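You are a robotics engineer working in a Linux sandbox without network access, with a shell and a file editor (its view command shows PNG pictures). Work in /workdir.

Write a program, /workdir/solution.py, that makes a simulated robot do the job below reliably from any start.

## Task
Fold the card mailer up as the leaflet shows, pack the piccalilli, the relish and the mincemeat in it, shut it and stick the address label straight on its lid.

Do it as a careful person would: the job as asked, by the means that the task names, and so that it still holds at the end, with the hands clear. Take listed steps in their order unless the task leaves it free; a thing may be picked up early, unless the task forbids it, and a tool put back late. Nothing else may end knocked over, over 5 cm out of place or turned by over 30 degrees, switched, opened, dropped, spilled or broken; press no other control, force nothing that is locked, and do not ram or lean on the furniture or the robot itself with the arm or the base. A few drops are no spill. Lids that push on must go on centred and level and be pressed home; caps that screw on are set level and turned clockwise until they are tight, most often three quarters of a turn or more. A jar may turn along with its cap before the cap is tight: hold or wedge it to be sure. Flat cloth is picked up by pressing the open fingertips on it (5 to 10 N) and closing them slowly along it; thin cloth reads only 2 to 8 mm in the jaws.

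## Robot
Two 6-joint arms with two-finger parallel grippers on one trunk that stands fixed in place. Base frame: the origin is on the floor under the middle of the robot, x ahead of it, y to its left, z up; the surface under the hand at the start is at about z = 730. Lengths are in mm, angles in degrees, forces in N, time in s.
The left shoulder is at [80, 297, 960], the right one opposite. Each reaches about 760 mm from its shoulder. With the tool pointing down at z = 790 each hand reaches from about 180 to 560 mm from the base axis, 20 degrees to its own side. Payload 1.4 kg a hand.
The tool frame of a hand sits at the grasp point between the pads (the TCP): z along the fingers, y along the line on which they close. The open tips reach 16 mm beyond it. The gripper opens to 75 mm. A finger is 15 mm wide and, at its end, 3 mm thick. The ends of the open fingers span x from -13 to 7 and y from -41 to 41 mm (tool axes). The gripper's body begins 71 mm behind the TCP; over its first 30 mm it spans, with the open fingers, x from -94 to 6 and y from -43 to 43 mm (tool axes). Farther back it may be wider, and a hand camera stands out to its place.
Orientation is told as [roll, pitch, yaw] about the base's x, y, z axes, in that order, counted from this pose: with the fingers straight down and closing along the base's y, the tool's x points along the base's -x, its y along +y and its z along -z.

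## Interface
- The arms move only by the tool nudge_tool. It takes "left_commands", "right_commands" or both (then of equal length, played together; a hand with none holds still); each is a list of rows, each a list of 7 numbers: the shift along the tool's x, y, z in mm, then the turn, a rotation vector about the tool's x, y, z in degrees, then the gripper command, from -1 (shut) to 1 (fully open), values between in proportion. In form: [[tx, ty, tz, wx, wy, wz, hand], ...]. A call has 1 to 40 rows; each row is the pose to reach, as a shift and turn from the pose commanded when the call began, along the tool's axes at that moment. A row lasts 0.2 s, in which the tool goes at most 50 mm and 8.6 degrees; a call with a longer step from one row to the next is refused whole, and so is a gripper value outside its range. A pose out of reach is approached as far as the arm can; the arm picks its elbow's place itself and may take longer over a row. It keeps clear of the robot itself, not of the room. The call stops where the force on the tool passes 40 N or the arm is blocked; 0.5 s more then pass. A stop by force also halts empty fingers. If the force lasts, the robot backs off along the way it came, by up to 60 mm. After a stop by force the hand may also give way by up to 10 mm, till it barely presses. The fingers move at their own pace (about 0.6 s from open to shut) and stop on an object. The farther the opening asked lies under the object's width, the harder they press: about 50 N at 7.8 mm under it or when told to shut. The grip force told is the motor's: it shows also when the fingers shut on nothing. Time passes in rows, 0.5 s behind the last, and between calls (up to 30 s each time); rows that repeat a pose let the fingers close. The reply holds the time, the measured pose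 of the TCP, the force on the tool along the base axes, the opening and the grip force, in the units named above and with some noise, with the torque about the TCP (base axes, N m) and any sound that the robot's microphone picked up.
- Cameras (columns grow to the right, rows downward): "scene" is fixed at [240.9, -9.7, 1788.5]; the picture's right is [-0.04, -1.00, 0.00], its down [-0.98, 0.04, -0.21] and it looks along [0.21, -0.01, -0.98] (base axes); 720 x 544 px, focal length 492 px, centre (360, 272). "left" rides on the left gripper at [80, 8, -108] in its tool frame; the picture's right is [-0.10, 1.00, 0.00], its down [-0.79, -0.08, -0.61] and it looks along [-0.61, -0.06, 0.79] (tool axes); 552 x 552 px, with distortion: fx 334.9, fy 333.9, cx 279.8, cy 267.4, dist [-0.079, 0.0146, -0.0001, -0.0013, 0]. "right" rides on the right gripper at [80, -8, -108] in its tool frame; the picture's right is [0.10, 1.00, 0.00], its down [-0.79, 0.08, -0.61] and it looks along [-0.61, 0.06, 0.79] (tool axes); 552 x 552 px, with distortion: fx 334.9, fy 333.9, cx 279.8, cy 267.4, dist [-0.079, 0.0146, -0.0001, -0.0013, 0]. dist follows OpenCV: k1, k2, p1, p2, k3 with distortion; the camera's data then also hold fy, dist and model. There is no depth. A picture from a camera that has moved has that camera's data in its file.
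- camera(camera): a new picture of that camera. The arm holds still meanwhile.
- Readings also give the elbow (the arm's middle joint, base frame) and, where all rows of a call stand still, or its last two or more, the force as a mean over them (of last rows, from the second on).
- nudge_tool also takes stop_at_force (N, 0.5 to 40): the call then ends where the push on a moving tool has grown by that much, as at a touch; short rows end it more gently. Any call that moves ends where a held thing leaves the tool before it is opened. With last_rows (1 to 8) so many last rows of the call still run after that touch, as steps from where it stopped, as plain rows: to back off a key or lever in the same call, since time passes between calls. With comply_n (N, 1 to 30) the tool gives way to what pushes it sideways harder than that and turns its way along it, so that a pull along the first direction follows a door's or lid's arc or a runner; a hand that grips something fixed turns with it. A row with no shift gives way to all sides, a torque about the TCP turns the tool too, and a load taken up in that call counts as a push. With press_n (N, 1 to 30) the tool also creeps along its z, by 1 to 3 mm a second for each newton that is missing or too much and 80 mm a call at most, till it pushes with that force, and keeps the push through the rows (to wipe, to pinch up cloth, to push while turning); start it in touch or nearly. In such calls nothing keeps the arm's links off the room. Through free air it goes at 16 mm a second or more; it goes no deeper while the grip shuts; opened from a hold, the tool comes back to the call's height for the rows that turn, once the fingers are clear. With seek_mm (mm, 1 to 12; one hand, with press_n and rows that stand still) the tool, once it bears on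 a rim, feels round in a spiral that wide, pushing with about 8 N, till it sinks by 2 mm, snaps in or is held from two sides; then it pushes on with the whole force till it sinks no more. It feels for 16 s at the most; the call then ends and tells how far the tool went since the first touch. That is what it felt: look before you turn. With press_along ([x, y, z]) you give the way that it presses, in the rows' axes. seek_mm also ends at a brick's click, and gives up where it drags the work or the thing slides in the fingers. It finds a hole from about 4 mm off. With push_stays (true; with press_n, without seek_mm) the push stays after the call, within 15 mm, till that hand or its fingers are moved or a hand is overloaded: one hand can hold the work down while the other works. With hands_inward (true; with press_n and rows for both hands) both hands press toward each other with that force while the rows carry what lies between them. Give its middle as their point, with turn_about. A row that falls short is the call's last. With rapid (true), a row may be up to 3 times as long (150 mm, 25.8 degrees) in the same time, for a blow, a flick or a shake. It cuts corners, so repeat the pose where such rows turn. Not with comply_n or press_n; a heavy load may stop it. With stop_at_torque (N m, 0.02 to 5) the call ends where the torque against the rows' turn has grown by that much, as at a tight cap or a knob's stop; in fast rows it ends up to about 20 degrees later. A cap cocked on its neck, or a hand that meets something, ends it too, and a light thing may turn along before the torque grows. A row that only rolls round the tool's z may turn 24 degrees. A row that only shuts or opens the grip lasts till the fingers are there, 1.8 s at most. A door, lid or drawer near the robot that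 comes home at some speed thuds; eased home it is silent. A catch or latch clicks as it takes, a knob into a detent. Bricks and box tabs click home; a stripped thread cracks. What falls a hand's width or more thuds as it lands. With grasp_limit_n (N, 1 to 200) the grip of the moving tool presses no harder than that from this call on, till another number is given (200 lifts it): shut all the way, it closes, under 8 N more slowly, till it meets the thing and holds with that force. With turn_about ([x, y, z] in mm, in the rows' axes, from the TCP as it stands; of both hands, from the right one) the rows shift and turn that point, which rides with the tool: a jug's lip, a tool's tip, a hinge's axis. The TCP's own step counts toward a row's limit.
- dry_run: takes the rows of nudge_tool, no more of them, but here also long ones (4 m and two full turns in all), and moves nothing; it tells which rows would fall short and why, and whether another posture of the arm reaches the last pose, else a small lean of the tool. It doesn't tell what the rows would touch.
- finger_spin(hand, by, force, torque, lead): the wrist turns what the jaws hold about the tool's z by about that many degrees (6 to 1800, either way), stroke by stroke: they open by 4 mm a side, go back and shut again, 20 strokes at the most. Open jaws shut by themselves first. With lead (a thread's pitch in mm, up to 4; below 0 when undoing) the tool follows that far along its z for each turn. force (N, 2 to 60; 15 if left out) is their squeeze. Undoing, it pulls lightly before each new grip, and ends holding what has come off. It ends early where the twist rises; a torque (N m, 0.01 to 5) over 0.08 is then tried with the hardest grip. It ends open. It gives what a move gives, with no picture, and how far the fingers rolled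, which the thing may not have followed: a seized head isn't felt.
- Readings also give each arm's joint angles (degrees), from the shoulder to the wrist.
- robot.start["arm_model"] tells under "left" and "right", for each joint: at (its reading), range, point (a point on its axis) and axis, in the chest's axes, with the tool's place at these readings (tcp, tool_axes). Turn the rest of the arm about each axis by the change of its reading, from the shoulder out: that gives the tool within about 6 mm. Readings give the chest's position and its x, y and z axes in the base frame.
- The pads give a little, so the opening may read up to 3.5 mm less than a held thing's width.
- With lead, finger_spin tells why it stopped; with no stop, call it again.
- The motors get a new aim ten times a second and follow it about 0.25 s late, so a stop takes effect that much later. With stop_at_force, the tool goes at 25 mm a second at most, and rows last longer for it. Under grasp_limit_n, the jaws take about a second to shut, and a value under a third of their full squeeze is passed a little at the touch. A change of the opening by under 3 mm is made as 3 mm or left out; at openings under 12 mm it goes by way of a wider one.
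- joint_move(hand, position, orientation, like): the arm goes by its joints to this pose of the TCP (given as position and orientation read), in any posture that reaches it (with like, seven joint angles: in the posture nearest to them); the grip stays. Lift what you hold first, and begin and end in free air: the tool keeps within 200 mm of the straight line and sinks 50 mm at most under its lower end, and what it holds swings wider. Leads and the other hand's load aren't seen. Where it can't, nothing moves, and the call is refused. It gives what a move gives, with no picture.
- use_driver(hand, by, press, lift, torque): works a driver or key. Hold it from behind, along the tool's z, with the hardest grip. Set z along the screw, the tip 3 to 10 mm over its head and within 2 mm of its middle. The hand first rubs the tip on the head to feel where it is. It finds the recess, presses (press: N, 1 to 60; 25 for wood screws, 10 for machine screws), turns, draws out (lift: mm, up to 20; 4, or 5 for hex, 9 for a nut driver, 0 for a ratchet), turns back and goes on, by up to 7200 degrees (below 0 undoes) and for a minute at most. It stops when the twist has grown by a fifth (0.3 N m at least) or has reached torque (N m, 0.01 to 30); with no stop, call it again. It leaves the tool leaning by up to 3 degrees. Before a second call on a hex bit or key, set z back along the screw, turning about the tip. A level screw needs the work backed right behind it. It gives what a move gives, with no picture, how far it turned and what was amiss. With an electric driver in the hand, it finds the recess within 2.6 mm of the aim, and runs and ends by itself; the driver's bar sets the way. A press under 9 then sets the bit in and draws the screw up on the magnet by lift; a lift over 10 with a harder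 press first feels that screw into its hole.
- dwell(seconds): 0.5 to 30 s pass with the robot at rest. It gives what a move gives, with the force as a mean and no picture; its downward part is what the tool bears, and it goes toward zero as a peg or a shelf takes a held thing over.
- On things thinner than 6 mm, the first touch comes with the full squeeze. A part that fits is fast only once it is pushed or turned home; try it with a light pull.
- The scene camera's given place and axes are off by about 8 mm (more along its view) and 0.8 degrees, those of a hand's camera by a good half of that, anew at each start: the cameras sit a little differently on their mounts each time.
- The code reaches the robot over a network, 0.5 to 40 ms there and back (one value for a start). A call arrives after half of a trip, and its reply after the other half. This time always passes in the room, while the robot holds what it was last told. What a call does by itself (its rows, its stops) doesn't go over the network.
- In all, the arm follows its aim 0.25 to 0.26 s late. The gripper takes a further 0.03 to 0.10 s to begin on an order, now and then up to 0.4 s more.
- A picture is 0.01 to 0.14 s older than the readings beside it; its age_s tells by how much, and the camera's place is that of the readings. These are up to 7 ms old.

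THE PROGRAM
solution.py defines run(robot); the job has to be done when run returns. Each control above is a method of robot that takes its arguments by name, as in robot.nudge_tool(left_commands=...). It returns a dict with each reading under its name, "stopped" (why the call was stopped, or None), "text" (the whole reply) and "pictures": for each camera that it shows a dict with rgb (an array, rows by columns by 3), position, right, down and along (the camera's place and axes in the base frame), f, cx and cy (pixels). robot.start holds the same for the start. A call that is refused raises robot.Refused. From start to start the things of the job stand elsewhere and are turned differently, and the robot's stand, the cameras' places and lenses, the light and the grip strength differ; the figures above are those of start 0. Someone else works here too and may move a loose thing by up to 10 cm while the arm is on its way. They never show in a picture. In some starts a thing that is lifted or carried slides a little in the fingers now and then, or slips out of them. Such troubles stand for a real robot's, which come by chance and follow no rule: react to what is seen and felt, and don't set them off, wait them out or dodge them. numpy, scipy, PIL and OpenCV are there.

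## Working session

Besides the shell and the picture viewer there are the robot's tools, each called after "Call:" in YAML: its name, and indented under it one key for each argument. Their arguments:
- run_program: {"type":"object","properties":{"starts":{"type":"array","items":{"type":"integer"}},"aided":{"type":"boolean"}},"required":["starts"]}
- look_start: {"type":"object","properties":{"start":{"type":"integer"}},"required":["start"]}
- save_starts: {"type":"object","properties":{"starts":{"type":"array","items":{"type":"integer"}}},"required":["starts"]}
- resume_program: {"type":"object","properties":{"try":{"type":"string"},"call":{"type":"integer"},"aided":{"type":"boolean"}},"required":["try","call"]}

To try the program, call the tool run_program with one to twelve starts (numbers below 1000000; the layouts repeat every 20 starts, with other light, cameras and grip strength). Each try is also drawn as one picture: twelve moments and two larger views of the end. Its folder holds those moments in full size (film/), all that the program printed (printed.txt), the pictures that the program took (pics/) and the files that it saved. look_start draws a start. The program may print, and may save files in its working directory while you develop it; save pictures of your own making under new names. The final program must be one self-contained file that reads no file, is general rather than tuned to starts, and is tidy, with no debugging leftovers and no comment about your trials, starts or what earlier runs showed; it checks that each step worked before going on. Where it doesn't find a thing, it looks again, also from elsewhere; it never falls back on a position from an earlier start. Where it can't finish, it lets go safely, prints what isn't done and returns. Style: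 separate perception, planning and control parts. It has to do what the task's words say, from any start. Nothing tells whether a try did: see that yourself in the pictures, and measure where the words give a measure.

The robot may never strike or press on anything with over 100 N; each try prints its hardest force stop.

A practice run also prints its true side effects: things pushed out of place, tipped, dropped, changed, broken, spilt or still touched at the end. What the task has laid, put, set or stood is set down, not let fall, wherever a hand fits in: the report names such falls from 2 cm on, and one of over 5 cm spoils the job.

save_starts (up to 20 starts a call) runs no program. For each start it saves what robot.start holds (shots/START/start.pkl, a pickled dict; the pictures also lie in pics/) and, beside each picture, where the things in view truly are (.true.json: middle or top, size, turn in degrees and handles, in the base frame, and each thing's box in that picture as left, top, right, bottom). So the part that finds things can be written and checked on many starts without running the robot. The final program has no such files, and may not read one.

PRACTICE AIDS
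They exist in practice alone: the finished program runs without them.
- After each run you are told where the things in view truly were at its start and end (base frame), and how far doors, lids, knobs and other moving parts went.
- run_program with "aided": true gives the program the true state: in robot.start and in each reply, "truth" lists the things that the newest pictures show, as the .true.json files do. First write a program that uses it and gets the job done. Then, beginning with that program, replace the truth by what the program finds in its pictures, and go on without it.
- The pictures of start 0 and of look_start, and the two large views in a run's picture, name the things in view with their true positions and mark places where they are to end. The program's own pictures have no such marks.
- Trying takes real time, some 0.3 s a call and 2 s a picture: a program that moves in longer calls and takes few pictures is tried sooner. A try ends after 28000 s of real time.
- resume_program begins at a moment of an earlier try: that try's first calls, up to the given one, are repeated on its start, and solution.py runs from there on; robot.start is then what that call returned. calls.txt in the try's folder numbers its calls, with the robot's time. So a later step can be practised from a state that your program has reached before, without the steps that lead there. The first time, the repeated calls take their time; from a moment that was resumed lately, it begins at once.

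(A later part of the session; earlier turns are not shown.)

View /workdir/v/all0.png

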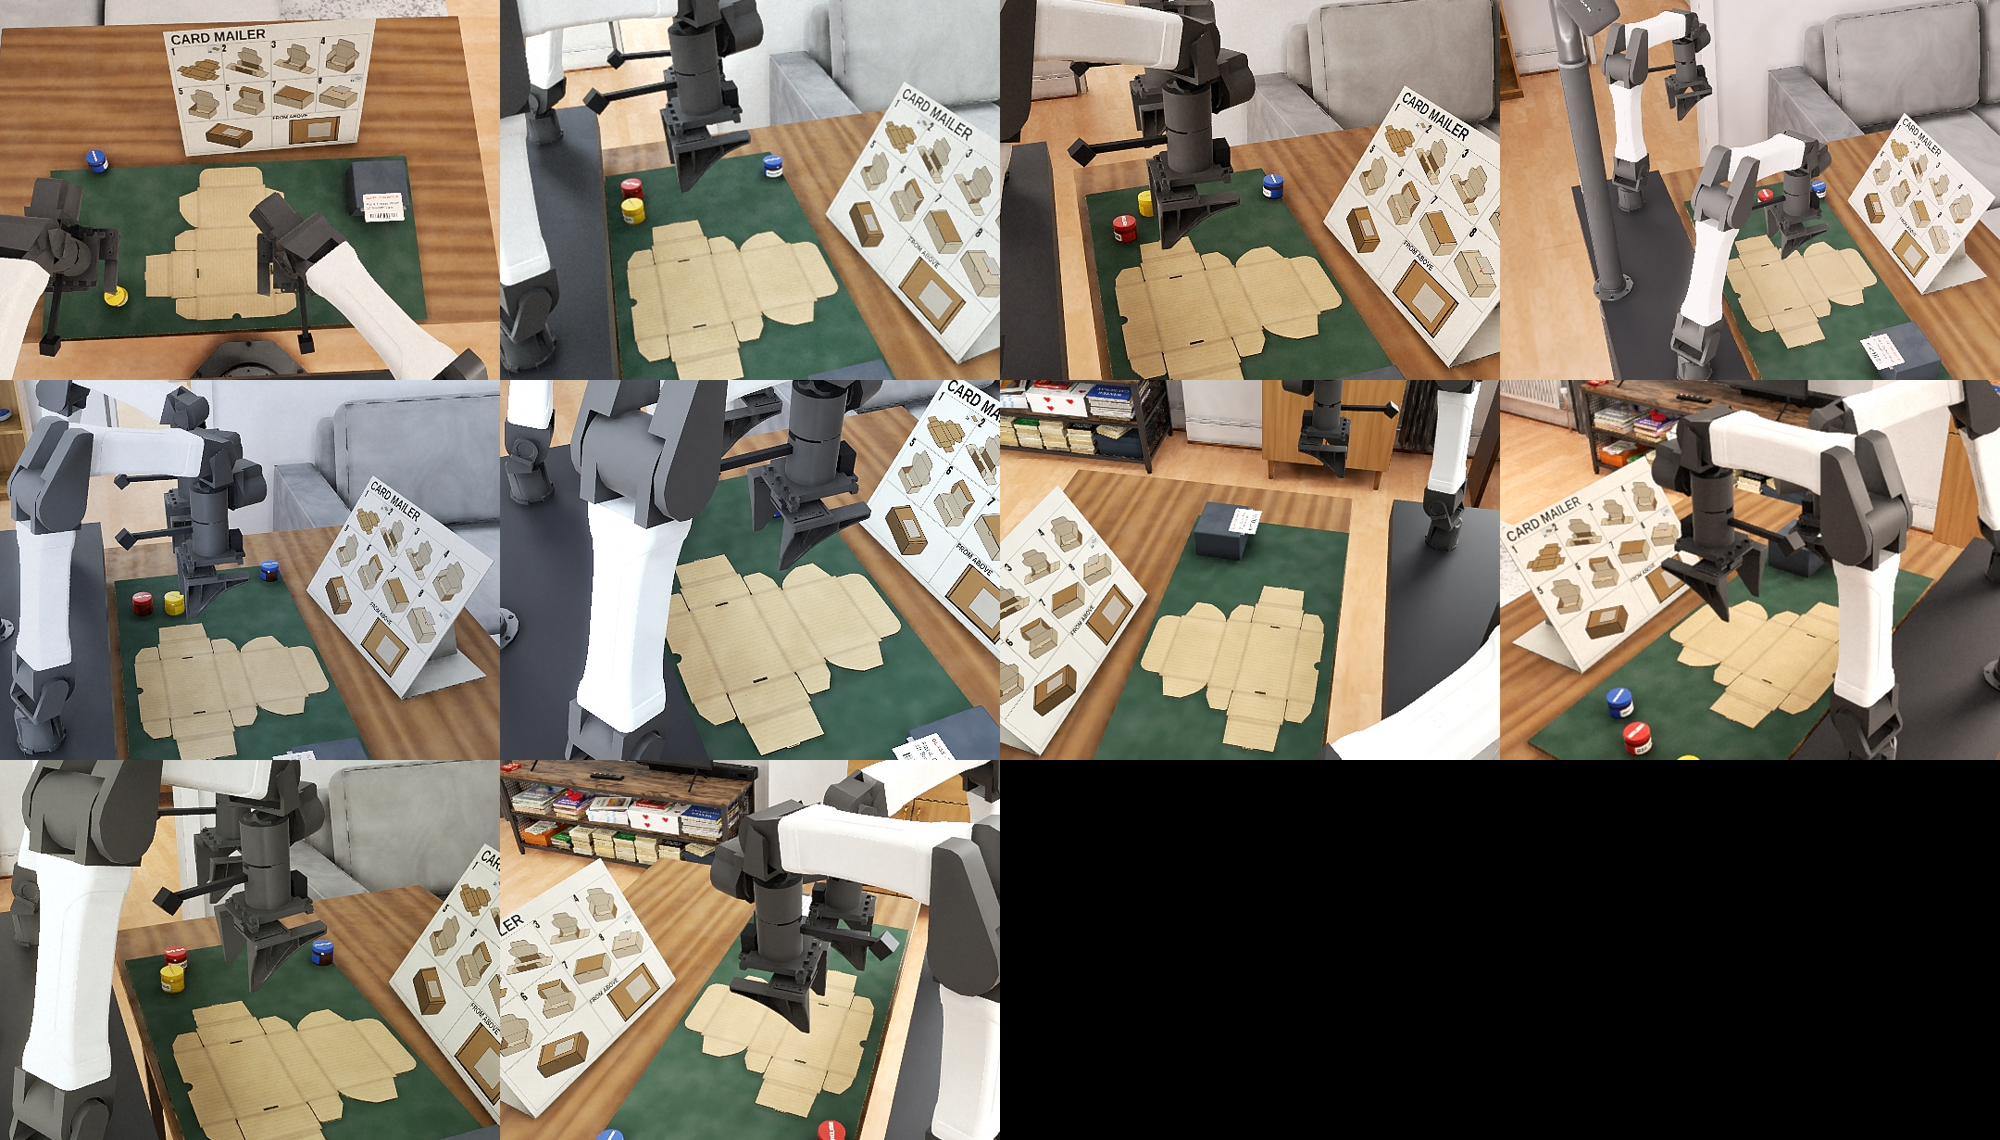

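View /workdir/v/all1.png

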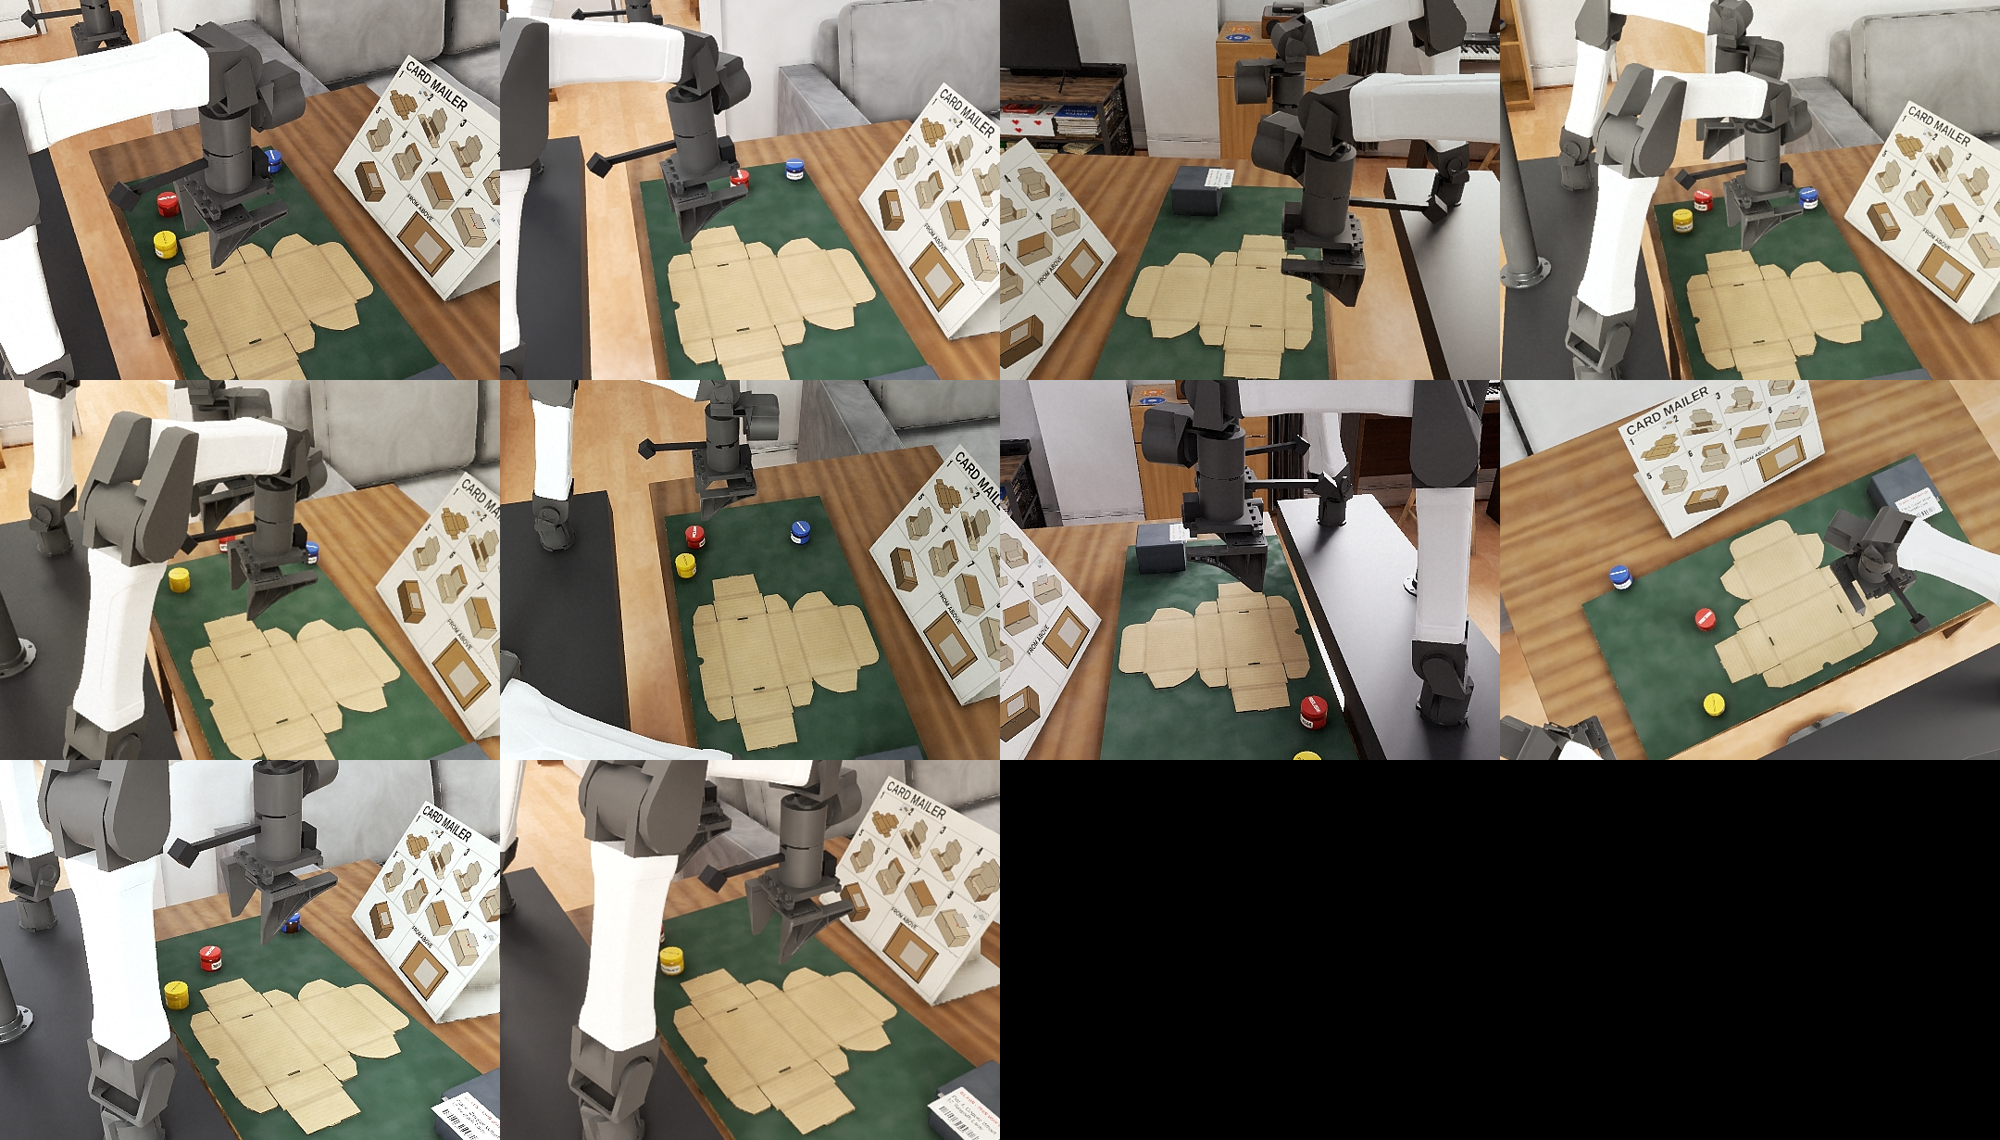

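View /workdir/v/leaf.png

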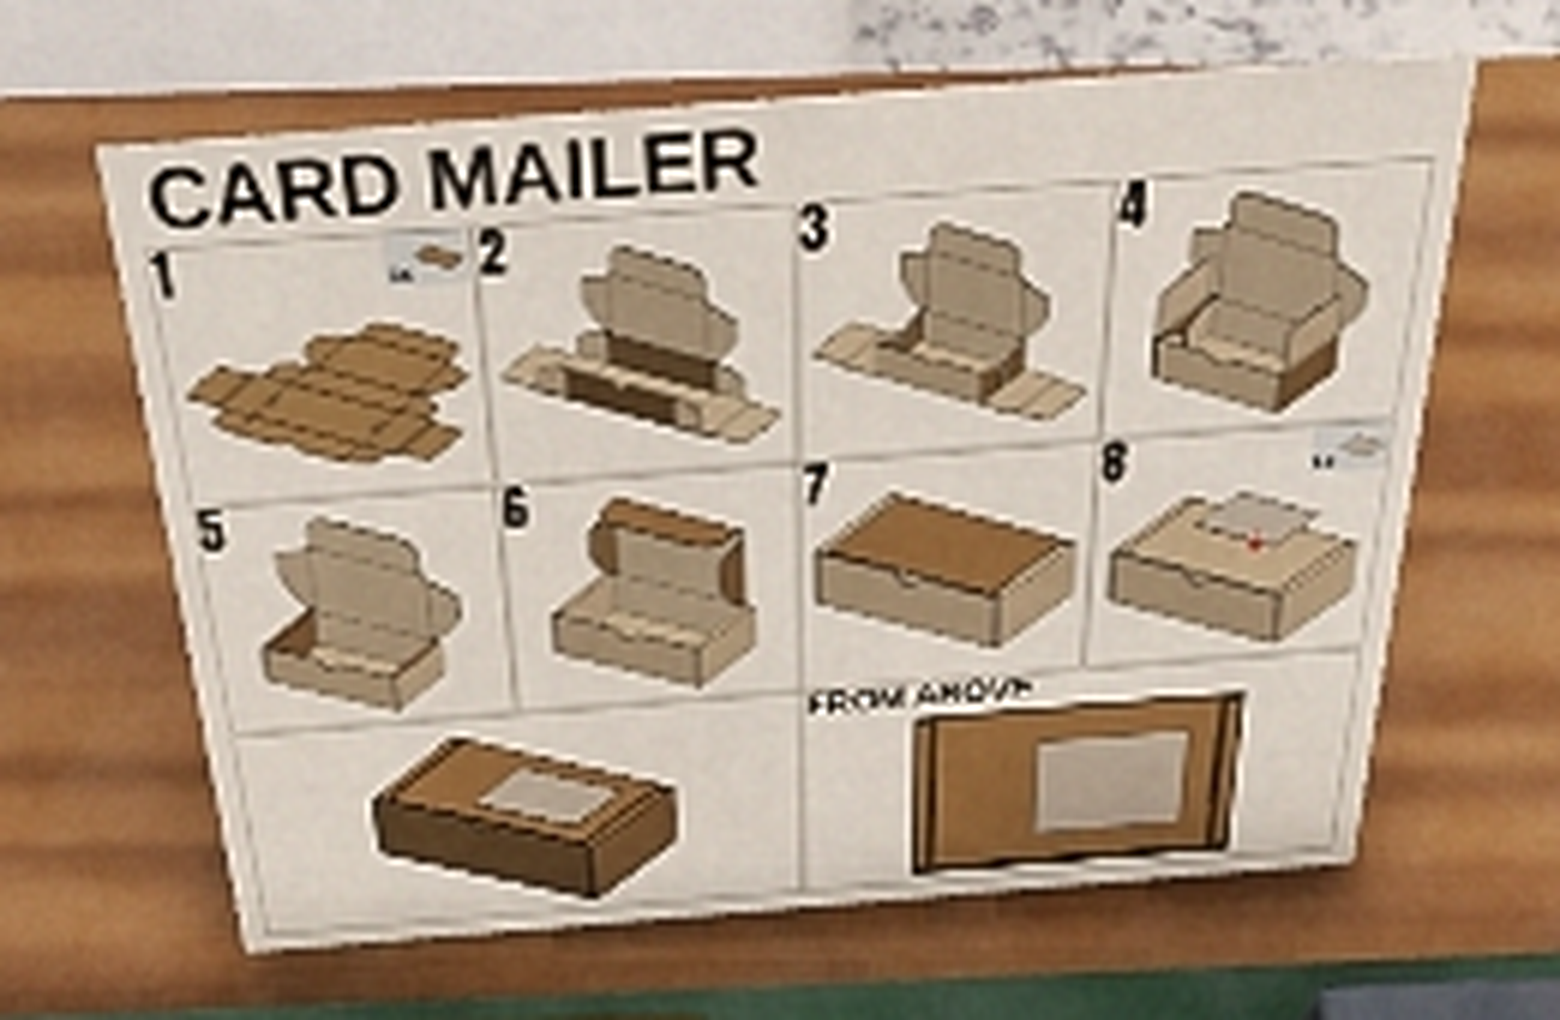

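```bash
cd /workdir; cat > tab.py <<'E'
import json,pickle,numpy as np
np.set_printoptions(suppress=True,precision=2,linewidth=200)
for i in range(20):
    T={}
    for c in ['scene','left','right']:
        for t in json.load(open(f'shots/{i}/pics/000_{c}.true.json'))['things']: T[t['name']]=t
    s=pickle.load(open(f'shots/{i}/start.pkl','rb'))
    print('---',i,'scene',s['pictures']['scene']['position'],s['pictures']['scene']['f'],s['pictures']['scene']['rgb'].shape,'L',s['left_position'],'R',s['right_position'],s['chest position'], s['pictures']['left']['rgb'].shape, s['pictures']['left']['f'])
    for n in ['card mailer','card mailer inside','piccalilli','relish','mincemeat','address label','parcel project board']:
        t=T.get(n)
        if t: print('  ',n,t.get('centre',t.get('top')),t['size'],t['yaw'],t.get('tilt'),t.get('foot_top_z'))
    print('   other',[n for n in T if not n.startswith('card mailer') and n not in ['piccalilli','relish','mincemeat','address label','parcel project board']])
E
python3 tab.py
```

```text
--- 0 scene [ 240.9   -9.7 1788.5] 492.3 (544, 720, 3) L [332.7, 261.3, 985.7] R [319.9, -90.4, 954.8] [0.0, -0.0, 960.1] (552, 552, 3) 334.9
   card mailer [388.0, 18.0, 740.0] [181.0, 103.0, 3.0] -90.0 0 [739.0, 742.0]
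   card mailer inside [392.0, 18.0, 742.0] [137.0, 76.0] -90.0 None None
   piccalilli [343.0, 281.0, 758.0] [42.0, 42.0, 38.0] -60.0 0 [739.0, 777.0]
   relish [478.0, 359.0, 758.0] [42.0, 42.0, 38.0] -90.0 0 [739.0, 777.0]
   mincemeat [662.0, 334.0, 755.0] [42.0, 42.0, 38.0] 23.0 21 [728.0, 783.0]
   address label [506.0, -316.0, 814.0] [85.0, 62.0, 0.0] -90.0 0 [814.0, 815.0]
   parcel project board [455.0, 19.0, 734.0] [860.0, 395.0, 9.0] -90.0 0 [730.0, 739.0]
   other []
--- 1 scene [ 241.2 -849.7 1431.3] 606.4 (544, 720, 3) L [317.8, 108.6, 954.7] R [292.3, -160.4, 1013.9] [-0.1, -0.2, 960.1] (552, 552, 3) 334.9
   card mailer [290.0, -125.0, 740.0] [181.0, 103.0, 3.0] -90.0 0 [739.0, 742.0]
   card mailer inside [294.0, -125.0, 742.0] [137.0, 76.0] -90.0 None None
   piccalilli [212.0, 118.0, 758.0] [42.0, 42.0, 38.0] -69.0 0 [739.0, 777.0]
   relish [216.0, 194.0, 758.0] [42.0, 42.0, 38.0] 151.0 0 [739.0, 777.0]
   mincemeat [531.0, 205.0, 758.0] [42.0, 42.0, 38.0] 2.0 0 [739.0, 777.0]
   address label [408.0, -460.0, 814.0] [85.0, 62.0, 0.0] -90.0 0 [814.0, 815.0]
   parcel project board [357.0, -125.0, 734.0] [860.0, 395.0, 9.0] -90.0 0 [730.0, 739.0]
   other []
--- 2 scene [ 237.7 -790.5 1385.7] 662.7 (544, 720, 3) L [337.4, 204.2, 954.6] R [317.3, -96.5, 955.6] [-0.1, 0.3, 960.0] (552, 552, 3) 334.9
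   card mailer [347.0, -30.0, 740.0] [181.0, 103.0, 3.0] -90.0 0 [739.0, 742.0]
   card mailer inside [351.0, -30.0, 742.0] [137.0, 76.0] -90.0 None None
   piccalilli [340.0, 287.0, 758.0] [42.0, 42.0, 38.0] 177.0 0 [739.0, 777.0]
   relish [282.0, 208.0, 758.0] [42.0, 42.0, 38.0] -91.0 0 [739.0, 777.0]
   mincemeat [600.0, 274.0, 758.0] [42.0, 42.0, 38.0] -96.0 0 [739.0, 777.0]
   address label [461.0, -365.0, 814.0] [85.0, 62.0, 0.0] -90.0 0 [814.0, 815.0]
   other []
--- 3 scene [ -115.9 -1184.9  1931.8] 747.3 (544, 720, 3) L [233.6, 495.4, 1006.3] R [318.5, -90.7, 954.9] [-0.1, 0.1, 960.0] (552, 552, 3) 334.9
   card mailer [349.0, -8.0, 740.0] [181.0, 103.0, 3.0] -91.0 0 [739.0, 742.0]
   card mailer inside [353.0, -8.0, 742.0] [137.0, 76.0] -91.0 None None
   piccalilli [260.0, 202.0, 758.0] [42.0, 42.0, 38.0] 142.0 0 [739.0, 777.0]
   relish [445.0, 331.0, 758.0] [42.0, 42.0, 38.0] -91.0 0 [739.0, 777.0]
   mincemeat [607.0, 319.0, 758.0] [42.0, 42.0, 38.0] 10.0 0 [739.0, 777.0]
   address label [460.0, -344.0, 814.0] [85.0, 62.0, 0.0] -91.0 0 [814.0, 815.0]
   parcel project board [416.0, -8.0, 734.0] [860.0, 395.0, 9.0] -91.0 0 [730.0, 739.0]
   other []
--- 4 scene [  197.7 -1102.7  1567.7] 747.3 (544, 720, 3) L [308.6, 121.1, 954.6] R [299.5, -144.7, 975.8] [0.1, -0.2, 960.1] (552, 552, 3) 334.9
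   card mailer [308.0, -75.0, 740.0] [181.0, 103.0, 3.0] -90.0 0 [739.0, 742.0]
   card mailer inside [312.0, -75.0, 742.0] [137.0, 76.0] -90.0 None None
   piccalilli [305.0, 192.0, 758.0] [42.0, 42.0, 38.0] 137.0 0 [739.0, 777.0]
   relish [237.0, 204.0, 758.0] [42.0, 42.0, 38.0] -174.0 0 [739.0, 777.0]
   mincemeat [543.0, 289.0, 758.0] [42.0, 42.0, 38.0] -180.0 0 [739.0, 777.0]
   address label [424.0, -410.0, 814.0] [85.0, 62.0, 0.0] -90.0 0 [814.0, 815.0]
   other []
--- 5 scene [  63.3 -652.7 1457.3] 674.0 (544, 720, 3) L [339.7, 200.6, 954.8] R [314.4, -103.6, 983.2] [-0.1, -0.1, 960.0] (552, 552, 3) 334.9
   card mailer [295.0, -37.0, 740.0] [181.0, 103.0, 3.0] -91.0 0 [739.0, 742.0]
   card mailer inside [299.0, -37.0, 742.0] [137.0, 76.0] -91.0 None None
   piccalilli [271.0, 256.0, 758.0] [42.0, 42.0, 38.0] -127.0 0 [739.0, 777.0]
   relish [266.0, 326.0, 758.0] [42.0, 42.0, 38.0] -174.0 0 [739.0, 777.0]
   mincemeat [475.0, 251.0, 758.0] [42.0, 42.0, 38.0] -76.0 0 [739.0, 777.0]
   address label [407.0, -373.0, 814.0] [85.0, 62.0, 0.0] -91.0 0 [814.0, 815.0]
   parcel project board [362.0, -38.0, 734.0] [860.0, 395.0, 9.0] -91.0 0 [730.0, 739.0]
   other []
--- 6 scene [ 287.9  652.8 1623.3] 582.1 (544, 720, 3) L [231.0, 501.7, 1017.3] R [288.4, -421.1, 952.3] [0.2, -0.1, 960.0] (552, 552, 3) 334.9
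   card mailer [386.0, -10.0, 740.0] [181.0, 103.0, 3.0] -91.0 0 [739.0, 742.0]
   card mailer inside [390.0, -10.0, 742.0] [137.0, 76.0] -91.0 None None
   piccalilli [323.0, 312.0, 758.0] [42.0, 42.0, 38.0] 46.0 0 [739.0, 777.0]
   relish [481.0, 329.0, 758.0] [42.0, 42.0, 38.0] -91.0 0 [739.0, 777.0]
   mincemeat [629.0, 330.0, 758.0] [42.0, 42.0, 38.0] 54.0 0 [739.0, 777.0]
   address label [499.0, -346.0, 814.0] [85.0, 62.0, 0.0] -91.0 0 [814.0, 815.0]
   other ['label feeder']
--- 7 scene [-176.6  936.1 1577.2] 747.3 (544, 720, 3) L [304.5, 253.1, 1028.6] R [270.1, -42.2, 954.2] [-0.0, 0.1, 960.0] (552, 552, 3) 334.9
   card mailer [357.0, 18.0, 740.0] [181.0, 103.0, 3.0] -90.0 0 [739.0, 742.0]
   card mailer inside [361.0, 18.0, 742.0] [137.0, 76.0] -90.0 None None
   piccalilli [330.0, 373.0, 758.0] [42.0, 42.0, 38.0] 3.0 0 [739.0, 777.0]
   relish [448.0, 358.0, 758.0] [42.0, 42.0, 38.0] -90.0 0 [739.0, 777.0]
   mincemeat [534.0, 308.0, 758.0] [42.0, 42.0, 38.0] -75.0 0 [739.0, 777.0]
   address label [474.0, -317.0, 814.0] [85.0, 62.0, 0.0] -90.0 0 [814.0, 815.0]
   parcel project board [424.0, 18.0, 734.0] [860.0, 395.0, 9.0] -90.0 0 [730.0, 739.0]
   other []
--- 8 scene [ 102.7 -782.6 1362.8] 686.7 (544, 720, 3) L [345.9, 188.9, 955.1] R [318.5, -95.4, 954.4] [-0.1, 0.0, 959.8] (552, 552, 3) 334.9
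   card mailer [341.0, -46.0, 740.0] [181.0, 103.0, 3.0] -90.0 0 [739.0, 742.0]
   card mailer inside [345.0, -46.0, 742.0] [137.0, 76.0] -90.0 None None
   piccalilli [284.0, 245.0, 758.0] [42.0, 42.0, 38.0] -86.0 0 [739.0, 777.0]
   relish [307.0, 319.0, 758.0] [42.0, 42.0, 38.0] 2.0 0 [739.0, 777.0]
   mincemeat [589.0, 244.0, 758.0] [42.0, 42.0, 38.0] 176.0 0 [739.0, 777.0]
   address label [455.0, -382.0, 814.0] [85.0, 62.0, 0.0] -90.0 0 [814.0, 815.0]
   parcel project board [408.0, -46.0, 734.0] [860.0, 395.0, 9.0] -90.0 0 [730.0, 739.0]
   other []
--- 9 scene [ 162.5  694.9 1485.5] 573.3 (544, 720, 3) L [295.4, 154.1, 998.5] R [264.7, -55.9, 955.3] [-0.1, -0.2, 959.9] (552, 552, 3) 334.9
   card mailer [339.0, -49.0, 740.0] [181.0, 103.0, 3.0] -90.0 0 [739.0, 742.0]
   card mailer inside [343.0, -49.0, 742.0] [137.0, 76.0] -90.0 None None
   piccalilli [281.0, 294.0, 758.0] [42.0, 42.0, 38.0] -174.0 0 [739.0, 777.0]
   relish [242.0, 190.0, 758.0] [42.0, 42.0, 38.0] -71.0 0 [739.0, 777.0]
   mincemeat [562.0, 323.0, 758.0] [42.0, 42.0, 38.0] -87.0 0 [739.0, 777.0]
   address label [456.0, -383.0, 814.0] [85.0, 62.0, 0.0] -90.0 0 [814.0, 815.0]
   parcel project board [406.0, -48.0, 734.0] [860.0, 395.0, 9.0] -90.0 0 [730.0, 739.0]
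   other []
--- 10 scene [ 165.4 -736.8 1526.4] 586.9 (544, 720, 3) L [288.7, 418.4, 952.2] R [313.3, -241.0, 1020.6] [-0.1, 0.1, 960.2] (552, 552, 3) 334.9
   card mailer [391.0, -155.0, 740.0] [181.0, 103.0, 3.0] -91.0 0 [739.0, 742.0]
   card mailer inside [395.0, -155.0, 742.0] [137.0, 76.0] -91.0 None None
   piccalilli [318.0, 29.0, 758.0] [42.0, 42.0, 38.0] -95.0 0 [739.0, 777.0]
   relish [359.0, 141.0, 758.0] [42.0, 42.0, 38.0] 171.0 0 [739.0, 777.0]
   mincemeat [625.0, 185.0, 758.0] [42.0, 42.0, 38.0] -104.0 0 [739.0, 777.0]
   address label [499.0, -492.0, 814.0] [85.0, 62.0, 0.0] -91.0 0 [814.0, 815.0]
   parcel project board [458.0, -156.0, 734.0] [860.0, 395.0, 9.0] -91.0 0 [730.0, 739.0]
   other []
--- 11 scene [ 261.7 -715.4 1416.7] 583.7 (544, 720, 3) L [290.9, 559.1, 955.6] R [323.9, -78.1, 954.6] [0.1, 0.0, 960.0] (552, 552, 3) 334.9
   card mailer [402.0, -32.0, 740.0] [181.0, 103.0, 3.0] -91.0 0 [739.0, 742.0]
   card mailer inside [406.0, -32.0, 742.0] [137.0, 76.0] -91.0 None None
   piccalilli [368.0, 295.0, 758.0] [42.0, 42.0, 38.0] 176.0 0 [739.0, 777.0]
   relish [497.0, 307.0, 758.0] [42.0, 42.0, 38.0] -91.0 0 [739.0, 777.0]
   mincemeat [634.0, 323.0, 758.0] [42.0, 42.0, 38.0] -16.0 0 [739.0, 777.0]
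   address label [514.0, -368.0, 814.0] [85.0, 62.0, 0.0] -91.0 0 [814.0, 815.0]
   parcel project board [469.0, -32.0, 734.0] [860.0, 395.0, 9.0] -91.0 0 [730.0, 739.0]
   other []
--- 12 scene [ 408.9  645.6 1418.7] 549.1 (544, 720, 3) L [310.5, 115.7, 976.7] R [358.6, -216.5, 954.2] [-0.1, -0.1, 960.1] (552, 552, 3) 334.9
   card mailer [445.0, -100.0, 740.0] [181.0, 103.0, 3.0] -90.0 0 [739.0, 742.0]
   card mailer inside [449.0, -100.0, 742.0] [137.0, 76.0] -90.0 None None
   piccalilli [369.0, 154.0, 758.0] [42.0, 42.0, 38.0] 127.0 0 [739.0, 777.0]
   relish [446.0, 166.0, 758.0] [42.0, 42.0, 38.0] -111.0 0 [739.0, 777.0]
   mincemeat [722.0, 193.0, 755.0] [42.0, 42.0, 38.0] -115.0 19 [728.0, 782.0]
   address label [561.0, -435.0, 814.0] [85.0, 62.0, 0.0] -90.0 0 [814.0, 815.0]
   other []
--- 13 scene [  100.  -1060.   1611.5] 747.3 (544, 720, 3) L [305.8, 129.7, 1002.0] R [317.0, -98.8, 954.8] [-0.0, 0.1, 959.9] (552, 552, 3) 334.9
   card mailer [344.0, -69.0, 740.0] [181.0, 103.0, 3.0] -91.0 0 [739.0, 742.0]
   card mailer inside [348.0, -69.0, 742.0] [137.0, 76.0] -91.0 None None
   piccalilli [273.0, 247.0, 758.0] [42.0, 42.0, 38.0] 4.0 0 [739.0, 777.0]
   relish [334.0, 321.0, 758.0] [42.0, 42.0, 38.0] -51.0 0 [739.0, 777.0]
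   mincemeat [576.0, 270.0, 758.0] [42.0, 42.0, 38.0] 14.0 0 [739.0, 777.0]
   address label [455.0, -406.0, 814.0] [85.0, 62.0, 0.0] -91.0 0 [814.0, 815.0]
   parcel project board [411.0, -70.0, 734.0] [860.0, 395.0, 9.0] -91.0 0 [730.0, 739.0]
   other []
--- 14 scene [ 104.7 -713.7 1480.1] 600.1 (544, 720, 3) L [313.7, 107.2, 983.1] R [319.4, -96.2, 954.9] [0.0, -0.0, 959.9] (552, 552, 3) 334.9
   card mailer [351.0, -105.0, 740.0] [181.0, 103.0, 3.0] -89.0 0 [739.0, 742.0]
   card mailer inside [355.0, -105.0, 742.0] [137.0, 76.0] -89.0 None None
   piccalilli [290.0, 232.0, 758.0] [42.0, 42.0, 38.0] 161.0 0 [739.0, 777.0]
   relish [438.0, 340.0, 755.0] [42.0, 42.0, 38.0] -14.0 18 [729.0, 781.0]
   mincemeat [599.0, 225.0, 758.0] [42.0, 42.0, 38.0] -38.0 0 [739.0, 777.0]
   address label [472.0, -438.0, 814.0] [85.0, 62.0, 0.0] -89.0 0 [814.0, 815.0]
   parcel project board [418.0, -104.0, 734.0] [860.0, 395.0, 9.0] -89.0 0 [730.0, 739.0]
   other []
--- 15 scene [ 293.2 -542.2 1638.8] 574.5 (544, 720, 3) L [353.3, 242.7, 954.7] R [292.4, -413.4, 954.0] [0.0, 0.1, 960.1] (552, 552, 3) 334.9
   card mailer [401.0, 23.0, 740.0] [181.0, 103.0, 3.0] -91.0 0 [739.0, 742.0]
   card mailer inside [405.0, 22.0, 742.0] [137.0, 76.0] -91.0 None None
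   piccalilli [306.0, 264.0, 758.0] [42.0, 42.0, 38.0] 97.0 0 [739.0, 777.0]
   relish [339.0, 346.0, 758.0] [42.0, 42.0, 38.0] 78.0 0 [739.0, 777.0]
   mincemeat [582.0, 310.0, 758.0] [42.0, 42.0, 38.0] -76.0 0 [739.0, 777.0]
   address label [513.0, -314.0, 814.0] [85.0, 62.0, 0.0] -91.0 0 [814.0, 815.0]
   parcel project board [468.0, 22.0, 734.0] [860.0, 395.0, 9.0] -91.0 0 [730.0, 739.0]
   other ['label feeder']
--- 16 scene [ 383.8  791.3 1407.2] 574.8 (544, 720, 3) L [299.2, 148.8, 1017.4] R [260.9, -69.2, 986.9] [-0.1, -0.1, 960.0] (552, 552, 3) 334.9
   card mailer [285.0, -53.0, 740.0] [181.0, 103.0, 3.0] -90.0 0 [739.0, 742.0]
   card mailer inside [289.0, -53.0, 742.0] [137.0, 76.0] -90.0 None None
   piccalilli [245.0, 297.0, 758.0] [42.0, 42.0, 38.0] 142.0 0 [739.0, 777.0]
   relish [209.0, 186.0, 758.0] [42.0, 42.0, 38.0] 102.0 0 [739.0, 777.0]
   mincemeat [515.0, 282.0, 758.0] [42.0, 42.0, 38.0] 1.0 0 [739.0, 777.0]
   address label [399.0, -389.0, 814.0] [85.0, 62.0, 0.0] -90.0 0 [814.0, 815.0]
   parcel project board [352.0, -54.0, 734.0] [860.0, 395.0, 9.0] -90.0 0 [730.0, 739.0]
   other []
--- 17 scene [ 104.3  250.3 2133.5] 700.3 (544, 720, 3) L [237.3, 493.1, 1008.5] R [318.8, -98.0, 954.8] [0.1, 0.2, 960.0] (552, 552, 3) 334.9
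   card mailer [386.0, 6.0, 740.0] [181.0, 103.0, 3.0] -89.0 0 [739.0, 742.0]
   card mailer inside [390.0, 6.0, 742.0] [137.0, 76.0] -89.0 None None
   piccalilli [308.0, 261.0, 758.0] [42.0, 42.0, 38.0] -16.0 0 [739.0, 777.0]
   relish [486.0, 203.0, 758.0] [42.0, 42.0, 38.0] 110.0 0 [739.0, 777.0]
   mincemeat [657.0, 334.0, 755.0] [42.0, 42.0, 38.0] -104.0 20 [728.0, 782.0]
   address label [507.0, -327.0, 814.0] [85.0, 62.0, 0.0] -89.0 0 [814.0, 815.0]
   parcel project board [453.0, 7.0, 734.0] [860.0, 395.0, 9.0] -89.0 0 [730.0, 739.0]
   other []
--- 18 scene [  -4.7 -750.7 1359.6] 611.6 (544, 720, 3) L [277.0, 441.0, 952.1] R [288.3, -165.9, 1016.7] [-0.1, 0.0, 960.1] (552, 552, 3) 334.9
   card mailer [342.0, -103.0, 740.0] [181.0, 103.0, 3.0] -91.0 0 [739.0, 742.0]
   card mailer inside [346.0, -103.0, 742.0] [137.0, 76.0] -91.0 None None
   piccalilli [247.0, 82.0, 758.0] [42.0, 42.0, 38.0] -139.0 0 [739.0, 777.0]
   relish [355.0, 170.0, 758.0] [42.0, 42.0, 38.0] 42.0 0 [739.0, 777.0]
   mincemeat [577.0, 227.0, 758.0] [42.0, 42.0, 38.0] 164.0 0 [739.0, 777.0]
   address label [454.0, -439.0, 814.0] [85.0, 62.0, 0.0] -91.0 0 [814.0, 815.0]
   parcel project board [409.0, -104.0, 734.0] [860.0, 395.0, 9.0] -91.0 0 [730.0, 739.0]
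   other []
--- 19 scene [ -24.8 -750.4 1405.2] 629.4 (544, 720, 3) L [317.7, 94.2, 977.7] R [350.4, -178.9, 955.1] [0.1, -0.0, 960.0] (552, 552, 3) 334.9
   card mailer [349.0, -146.0, 740.0] [181.0, 103.0, 3.0] -91.0 0 [739.0, 742.0]
   card mailer inside [353.0, -146.0, 742.0] [137.0, 76.0] -91.0 None None
   piccalilli [315.0, 107.0, 758.0] [42.0, 42.0, 38.0] -44.0 0 [739.0, 777.0]
   relish [324.0, 216.0, 758.0] [42.0, 42.0, 38.0] 76.0 0 [739.0, 777.0]
   mincemeat [626.0, 152.0, 756.0] [42.0, 42.0, 38.0] 11.0 22 [729.0, 783.0]
   address label [461.0, -482.0, 814.0] [85.0, 62.0, 0.0] -91.0 0 [814.0, 815.0]
   parcel project board [416.0, -147.0, 734.0] [860.0, 395.0, 9.0] -91.0 0 [730.0, 739.0]
   other []
```

```bash
cd /workdir; cat > tab2.py <<'E'
import json,pickle,numpy as np
np.set_printoptions(suppress=True,precision=1,linewidth=200)
from collections import defaultdict
D=defaultdict(lambda: defaultdict(list))
ex={}
for i in range(20):
    T={}
    for c in ['scene','left','right']:
        for t in json.load(open(f'shots/{i}/pics/000_{c}.true.json'))['things']: T[t['name']]=t
    m=T['card mailer']; c=np.array(m['centre']); 
    # yaw from pivots
    a=np.array(T['address label']['centre'])-c
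    yaw=np.arctan2(a[1],a[0])-np.arctan2(-335.3,115.5)
    R=np.array([[np.cos(yaw),np.sin(yaw),0],[-np.sin(yaw),np.cos(yaw),0],[0,0,1]])
    print(i,np.degrees(yaw).round(2),m['yaw'],R@a, [ (R@(np.array(T[j]['centre'])-c))[:2] for j in ['piccalilli','relish','mincemeat']])
    for n,t in T.items():
        ex[n]=t
        for k in ['centre','pivot']:
            if k in t: D[n][k].append(R@(np.array(t[k])-c))
        if 'handles' in t: D[n]['h'].append(R@(np.array(t['handles'][0])-c))
for n in sorted(D):
    print(n,{k:(np.mean(v,0).round(1).tolist(),len(v)) for k,v in D[n].items()},ex[n].get('axis'),ex[n].get('shut_open'),ex[n].get('size'))
print(ex['label feeder'])
E
python3 tab2.py
```

```text
0 0.45 -90.0 [ 115.4 -334.9   74. ] [array([-42.9, 263.3]), array([ 92.7, 340.3]), array([276.5, 313.8])]
1 0.4 -90.0 [ 115.7 -335.8   74. ] [array([-76.3, 243.5]), array([-71.8, 319.5]), array([243.3, 328.3])]
2 -0.21 -90.0 [ 115.2 -334.6   74. ] [array([ -8.2, 317. ]), array([-65.9, 237.8]), array([251.9, 304.9])]
3 -0.73 -91.0 [ 115.2 -334.6   74. ] [array([-91.7, 208.9]), array([ 91.7, 340.2]), array([253.8, 330.2])]
4 0.09 -90.0 [ 115.5 -335.2   74. ] [array([ -2.6, 267. ]), array([-70.6, 279.1]), array([235.6, 363.6])]
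5 -0.57 -91.0 [ 115.4 -334.9   74. ] [array([-26.9, 292.7]), array([-32.6, 362.7]), array([177.1, 289.8])]
6 -0.42 -91.0 [ 115.5 -335.2   74. ] [array([-65.4, 321.5]), array([ 92.5, 339.7]), array([240.5, 341.8])]
7 0.24 -90.0 [ 115.6 -335.5   74. ] [array([-25.5, 355.1]), array([ 92.5, 339.6]), array([178.2, 289.2])]
8 -0.27 -90.0 [ 115.6 -335.5   74. ] [array([-58.3, 290.7]), array([-35.7, 364.8]), array([246.7, 291.1])]
9 0.3 -90.0 [ 115.3 -334.6   74. ] [array([-56.2, 343.3]), array([-95.8, 239.5]), array([224.9, 370.8])]
10 -1.24 -91.0 [ 115.3 -334.6   74. ] [array([-77. , 182.4]), array([-38.4, 295.2]), array([226.6, 345. ])]
11 -0.57 -91.0 [ 115.4 -334.9   74. ] [array([-37.3, 326.6]), array([ 91.6, 339.9]), array([228.4, 357.3])]
12 0.09 -90.0 [ 115.5 -335.2   74. ] [array([-75.6, 254.1]), array([  1.4, 266. ]), array([277.5, 292.6])]
13 -0.78 -91.0 [ 115.6 -335.5   74. ] [array([-75.3, 315. ]), array([-15.3, 389.8]), array([227.4, 342.1])]
14 0.96 -89.0 [ 115.4 -335.    74. ] [array([-55.3, 338. ]), array([ 94.5, 443.5]), array([253.5, 325.8])]
15 -0.62 -91.0 [ 115.7 -335.8   74. ] [array([-97.6, 240. ]), array([-65.5, 322.3]), array([177.9, 289. ])]
16 -0.27 -90.0 [ 115.6 -335.5   74. ] [array([-41.6, 349.8]), array([-77.1, 238.6]), array([228.4, 336.1])]
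17 0.96 -89.0 [ 115.4 -335.    74. ] [array([-73.7, 256.3]), array([103.3, 195.3]), array([276.5, 323.4])]
18 -0.57 -91.0 [ 115.4 -334.9   74. ] [array([-96.8, 184. ]), array([ 10.3, 273.1]), array([231.7, 332.3])]
19 -0.57 -91.0 [ 115.4 -334.9   74. ] [array([-36.5, 252.6]), array([-28.6, 361.7]), array([274. , 300.8])]
address label {'centre': ([115.4, -335.1, 74.0], 20)} None None [85.0, 62.0, 0.0]
card mailer {'centre': ([0.0, 0.0, 0.0], 20)} None None [181.0, 103.0, 3.0]
card mailer back wall {'centre': ([78.3, -0.2, 0.0], 16), 'pivot': ([51.4, -0.1, 0.0], 16)} [-0.01, -1.0, 0.0] [90.0, 0.0] None
card mailer front wall {'centre': ([-77.6, 0.2, 0.0], 18), 'pivot': ([-51.5, 0.2, 0.0], 18)} [0.01, 1.0, 0.0] [90.0, 0.0] None
card mailer left back ear {'centre': ([76.9, 109.3, 0.0], 5), 'pivot': ([79.3, 87.1, 0.0], 5), 'h': ([73.1, 126.5, 0.0], 5)} [1.0, -0.01, 0.0] [90.0, 0.0] None
card mailer left front ear {'centre': ([-76.5, 109.8, 0.0], 14), 'pivot': ([-78.5, 87.4, 0.0], 14), 'h': ([-72.5, 127.1, 0.0], 14)} [1.0, -0.01, 0.0] [90.0, 0.0] None
card mailer left inner wall {'centre': ([0.6, 176.4, 0.0], 12), 'pivot': ([0.5, 150.6, 0.0], 12), 'h': ([0.5, 194.7, 0.0], 12)} [1.0, -0.01, 0.0] [90.0, 0.0] None
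card mailer left lid wing {'centre': ([155.8, 97.8, 0.0], 2), 'pivot': ([153.4, 78.8, 0.0], 2), 'h': ([166.8, 114.8, 0.0], 2)} [1.0, -0.01, 0.0] [90.0, 0.0] None
card mailer left outer wall {'centre': ([0.2, 117.5, 0.0], 15), 'pivot': ([0.3, 90.7, 0.0], 15)} [1.0, -0.01, 0.0] [90.0, 0.0] None
card mailer left wall top {'centre': ([0.5, 147.4, 0.0], 12), 'pivot': ([0.5, 143.8, 0.0], 12)} [1.0, -0.01, 0.0] [90.0, 0.0] None
card mailer right back ear {'centre': ([76.5, -109.9, 0.0], 16), 'pivot': ([78.5, -87.4, 0.0], 16), 'h': ([72.7, -127.0, 0.0], 16)} [-1.0, 0.01, 0.0] [90.0, 0.0] None
card mailer right front ear {'centre': ([-76.8, -109.7, 0.0], 18), 'pivot': ([-78.9, -87.2, 0.0], 18), 'h': ([-73.0, -126.7, 0.0], 18)} [-1.0, 0.01, 0.0] [90.0, 0.0] None
card mailer right inner wall {'centre': ([-0.3, -176.3, 0.0], 12), 'pivot': ([-0.4, -150.6, 0.0], 12), 'h': ([-0.3, -194.8, 0.0], 12)} [-1.0, 0.01, 0.0] [90.0, 0.0] None
card mailer right lid wing {'centre': ([154.8, -98.5, 0.0], 3), 'pivot': ([152.4, -79.5, 0.0], 3), 'h': ([165.8, -115.5, 0.0], 3)} [-1.0, -0.02, 0.0] [90.0, 0.0] None
card mailer right outer wall {'centre': ([-0.2, -117.5, 0.0], 19), 'pivot': ([-0.0, -90.8, 0.0], 19)} [-1.0, 0.01, 0.0] [90.0, 0.0] None
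card mailer right wall top {'centre': ([-0.4, -147.3, 0.0], 17), 'pivot': ([-0.3, -143.8, 0.0], 17)} [-1.0, 0.01, 0.0] [90.0, 0.0] None
label feeder {'centre': ([167.6, -336.0, 36.0], 2)} None None [120.0, 118.0, 75.0]
mincemeat {'centre': ([236.5, 323.4, 17.4], 20)} None None [42.0, 42.0, 38.0]
parcel project board {'centre': ([67.0, 0.0, -6.0], 16)} None None [860.0, 395.0, 9.0]
piccalilli {'centre': ([-56.0, 280.1, 18.0], 20)} None None [42.0, 42.0, 38.0]
relish {'centre': ([3.7, 314.4, 17.8], 20)} None None [42.0, 42.0, 38.0]
{'name': 'label feeder', 'centre': [565.0, -315.0, 776.0], 'size': [120.0, 118.0, 75.0], 'yaw': -91.0, 'tilt': 0, 'foot_top_z': [739.0, 814.0], 'box': [305, 281, 357, 377]}
```

Call:
look_start:
  start: 6

```text
time: 0.0
left_position: [231.0, 501.7, 1017.3]
left_orientation: [0.5, -0.4, 0.4]
left_ft_force: [0.2, -0.2, -0.3]
left_moment: [-0.01, -0.02, -0.03]
left_width: 74.9
left_grip_force: 0.0
left_joint angles: [-43.1, 4.8, 0.0, 90.9, 83.5, 90.1, -42.7]
left_elbow: [91.1, 329.2, 1222.8]
right_position: [288.4, -421.1, 952.3]
right_orientation: [-0.4, 0.8, -0.6]
right_ft_force: [-0.4, 0.1, -0.8]
right_moment: [-0.05, -0.02, 0.0]
right_width: 74.9
right_grip_force: 0.1
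right_joint angles: [-23.7, 6.6, 0.0, 104.0, 70.0, 90.6, -23.2]
right_elbow: [106.1, -320.1, 1222.0]
chest position: [0.2, -0.1, 960.0]
chest axes: [[1.0, -0.0002, 0.0], [0.0002, 1.0, 0.0], [0.0, 0.0, 1.0]]
pictures: runs/002_start6/pics/000_scene.png, runs/002_start6/pics/000_right.png, runs/002_start6/pics/000_left.png
```

View /workdir/runs/002_start6/pics/000_scene.png

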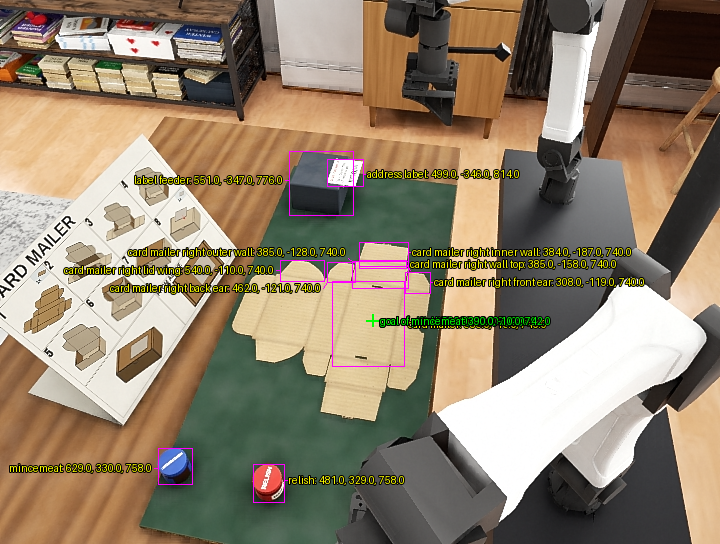

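View /workdir/shots/5/pics/000_scene.png

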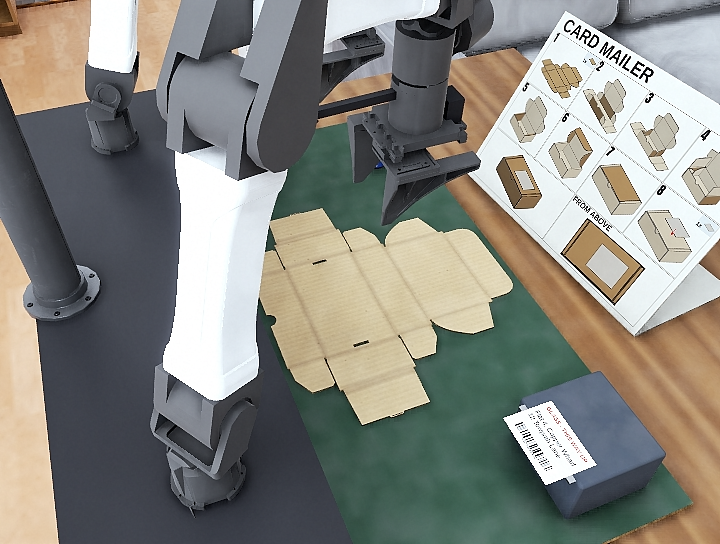

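View /workdir/shots/2/pics/000_right.png

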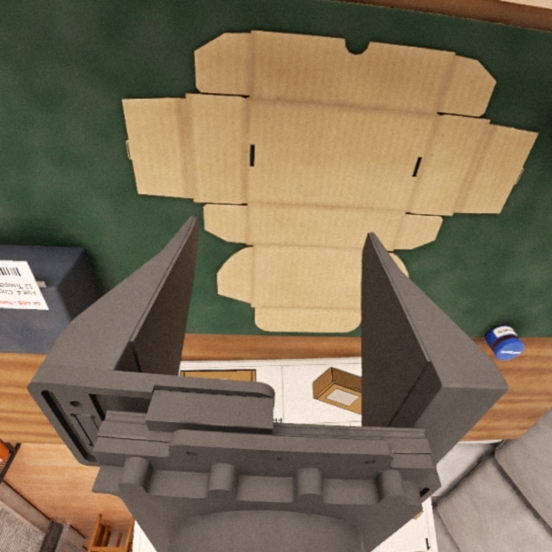

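```bash
mkdir -p /workdir/src; cd /workdir; cat > solution.py <<'E'
import numpy as np, json, os, time, sys
from scipy.spatial.transform import Rotation as Rot
np.set_printoptions(suppress=True,precision=1,linewidth=200)
R0=np.diag([-1.,1,-1])
def ori(rpy): return Rot.from_euler('xyz',rpy,degrees=True).as_matrix()@R0
def run(robot):
    print(os.getcwd(), os.listdir('.'), os.path.exists('/workdir/tab.py'), sys.version, os.cpu_count())
    print([a for a in dir(robot) if not a.startswith('_')])
    st={'r':robot.start}
    cmd={h:(np.array(robot.start[h+'_position']),ori(robot.start[h+'_orientation'])) for h in ['left','right']}
    def go(h,p,rpy,g=1,**k):
        p0,Ra=cmd[h]; Rb=ori(rpy)
        d=Ra.T@(np.array(p)-p0); w=Rot.from_matrix(Ra.T@Rb).as_rotvec(degrees=True)
        n=int(max(np.linalg.norm(d)/30,np.linalg.norm(w)/7))+1
        rows=[list(d*(i+1)/n)+list(w*(i+1)/n)+[g] for i in range(n)]
        t=time.time()
        r=robot.nudge_tool(**{h+'_commands':rows},**k)
        cmd[h]=(np.array(p,float),Rb)
        print(h,p,rpy,'->',r[h+'_position'],r[h+'_orientation'],r[h+'_ft_force'],r[h+'_joint angles'],r['stopped'],list(r.get('pictures',{})),round(time.time()-t,2),r['time'])
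        st['r']=r
        return r
    print(json.dumps(robot.start['truth']))
    r=go('left',[300,450,980],[0,0,0])
    print(r['text']); print(r.keys())
    go('right',[420,-10,980],[0,0,0]); r=robot.camera(camera='right'); print(r['text']); print(json.dumps(r['truth']))
    go('right',[530,-10,950],[0,0,0]); r=robot.camera(camera='right'); print(json.dumps(r['truth']))
    go('right',[530,-10,950],[0,20,0]); r=robot.camera(camera='right')
    go('right',[600,-10,950],[0,-25,0]); r=robot.camera(camera='right')
    go('right',[330,-10,860],[0,0,0]); r=robot.camera(camera='right')
    go('right',[330,-150,800],[0,0,0]); r=robot.camera(camera='right')
    go('right',[330,-150,900],[0,0,0]);
    go('right',[400,-345,850],[0,-20,0]); r=robot.camera(camera='right')
    go('right',[400,-345,820],[0,-45,0],-1); r=robot.camera(camera='right')
    robot.camera(camera='scene')
    print(robot.dry_run(right_commands=[[0,0,-100,0,0,0,1],[0,0,600,0,0,0,1]])['text'])
E
```

```text
(no output)
```

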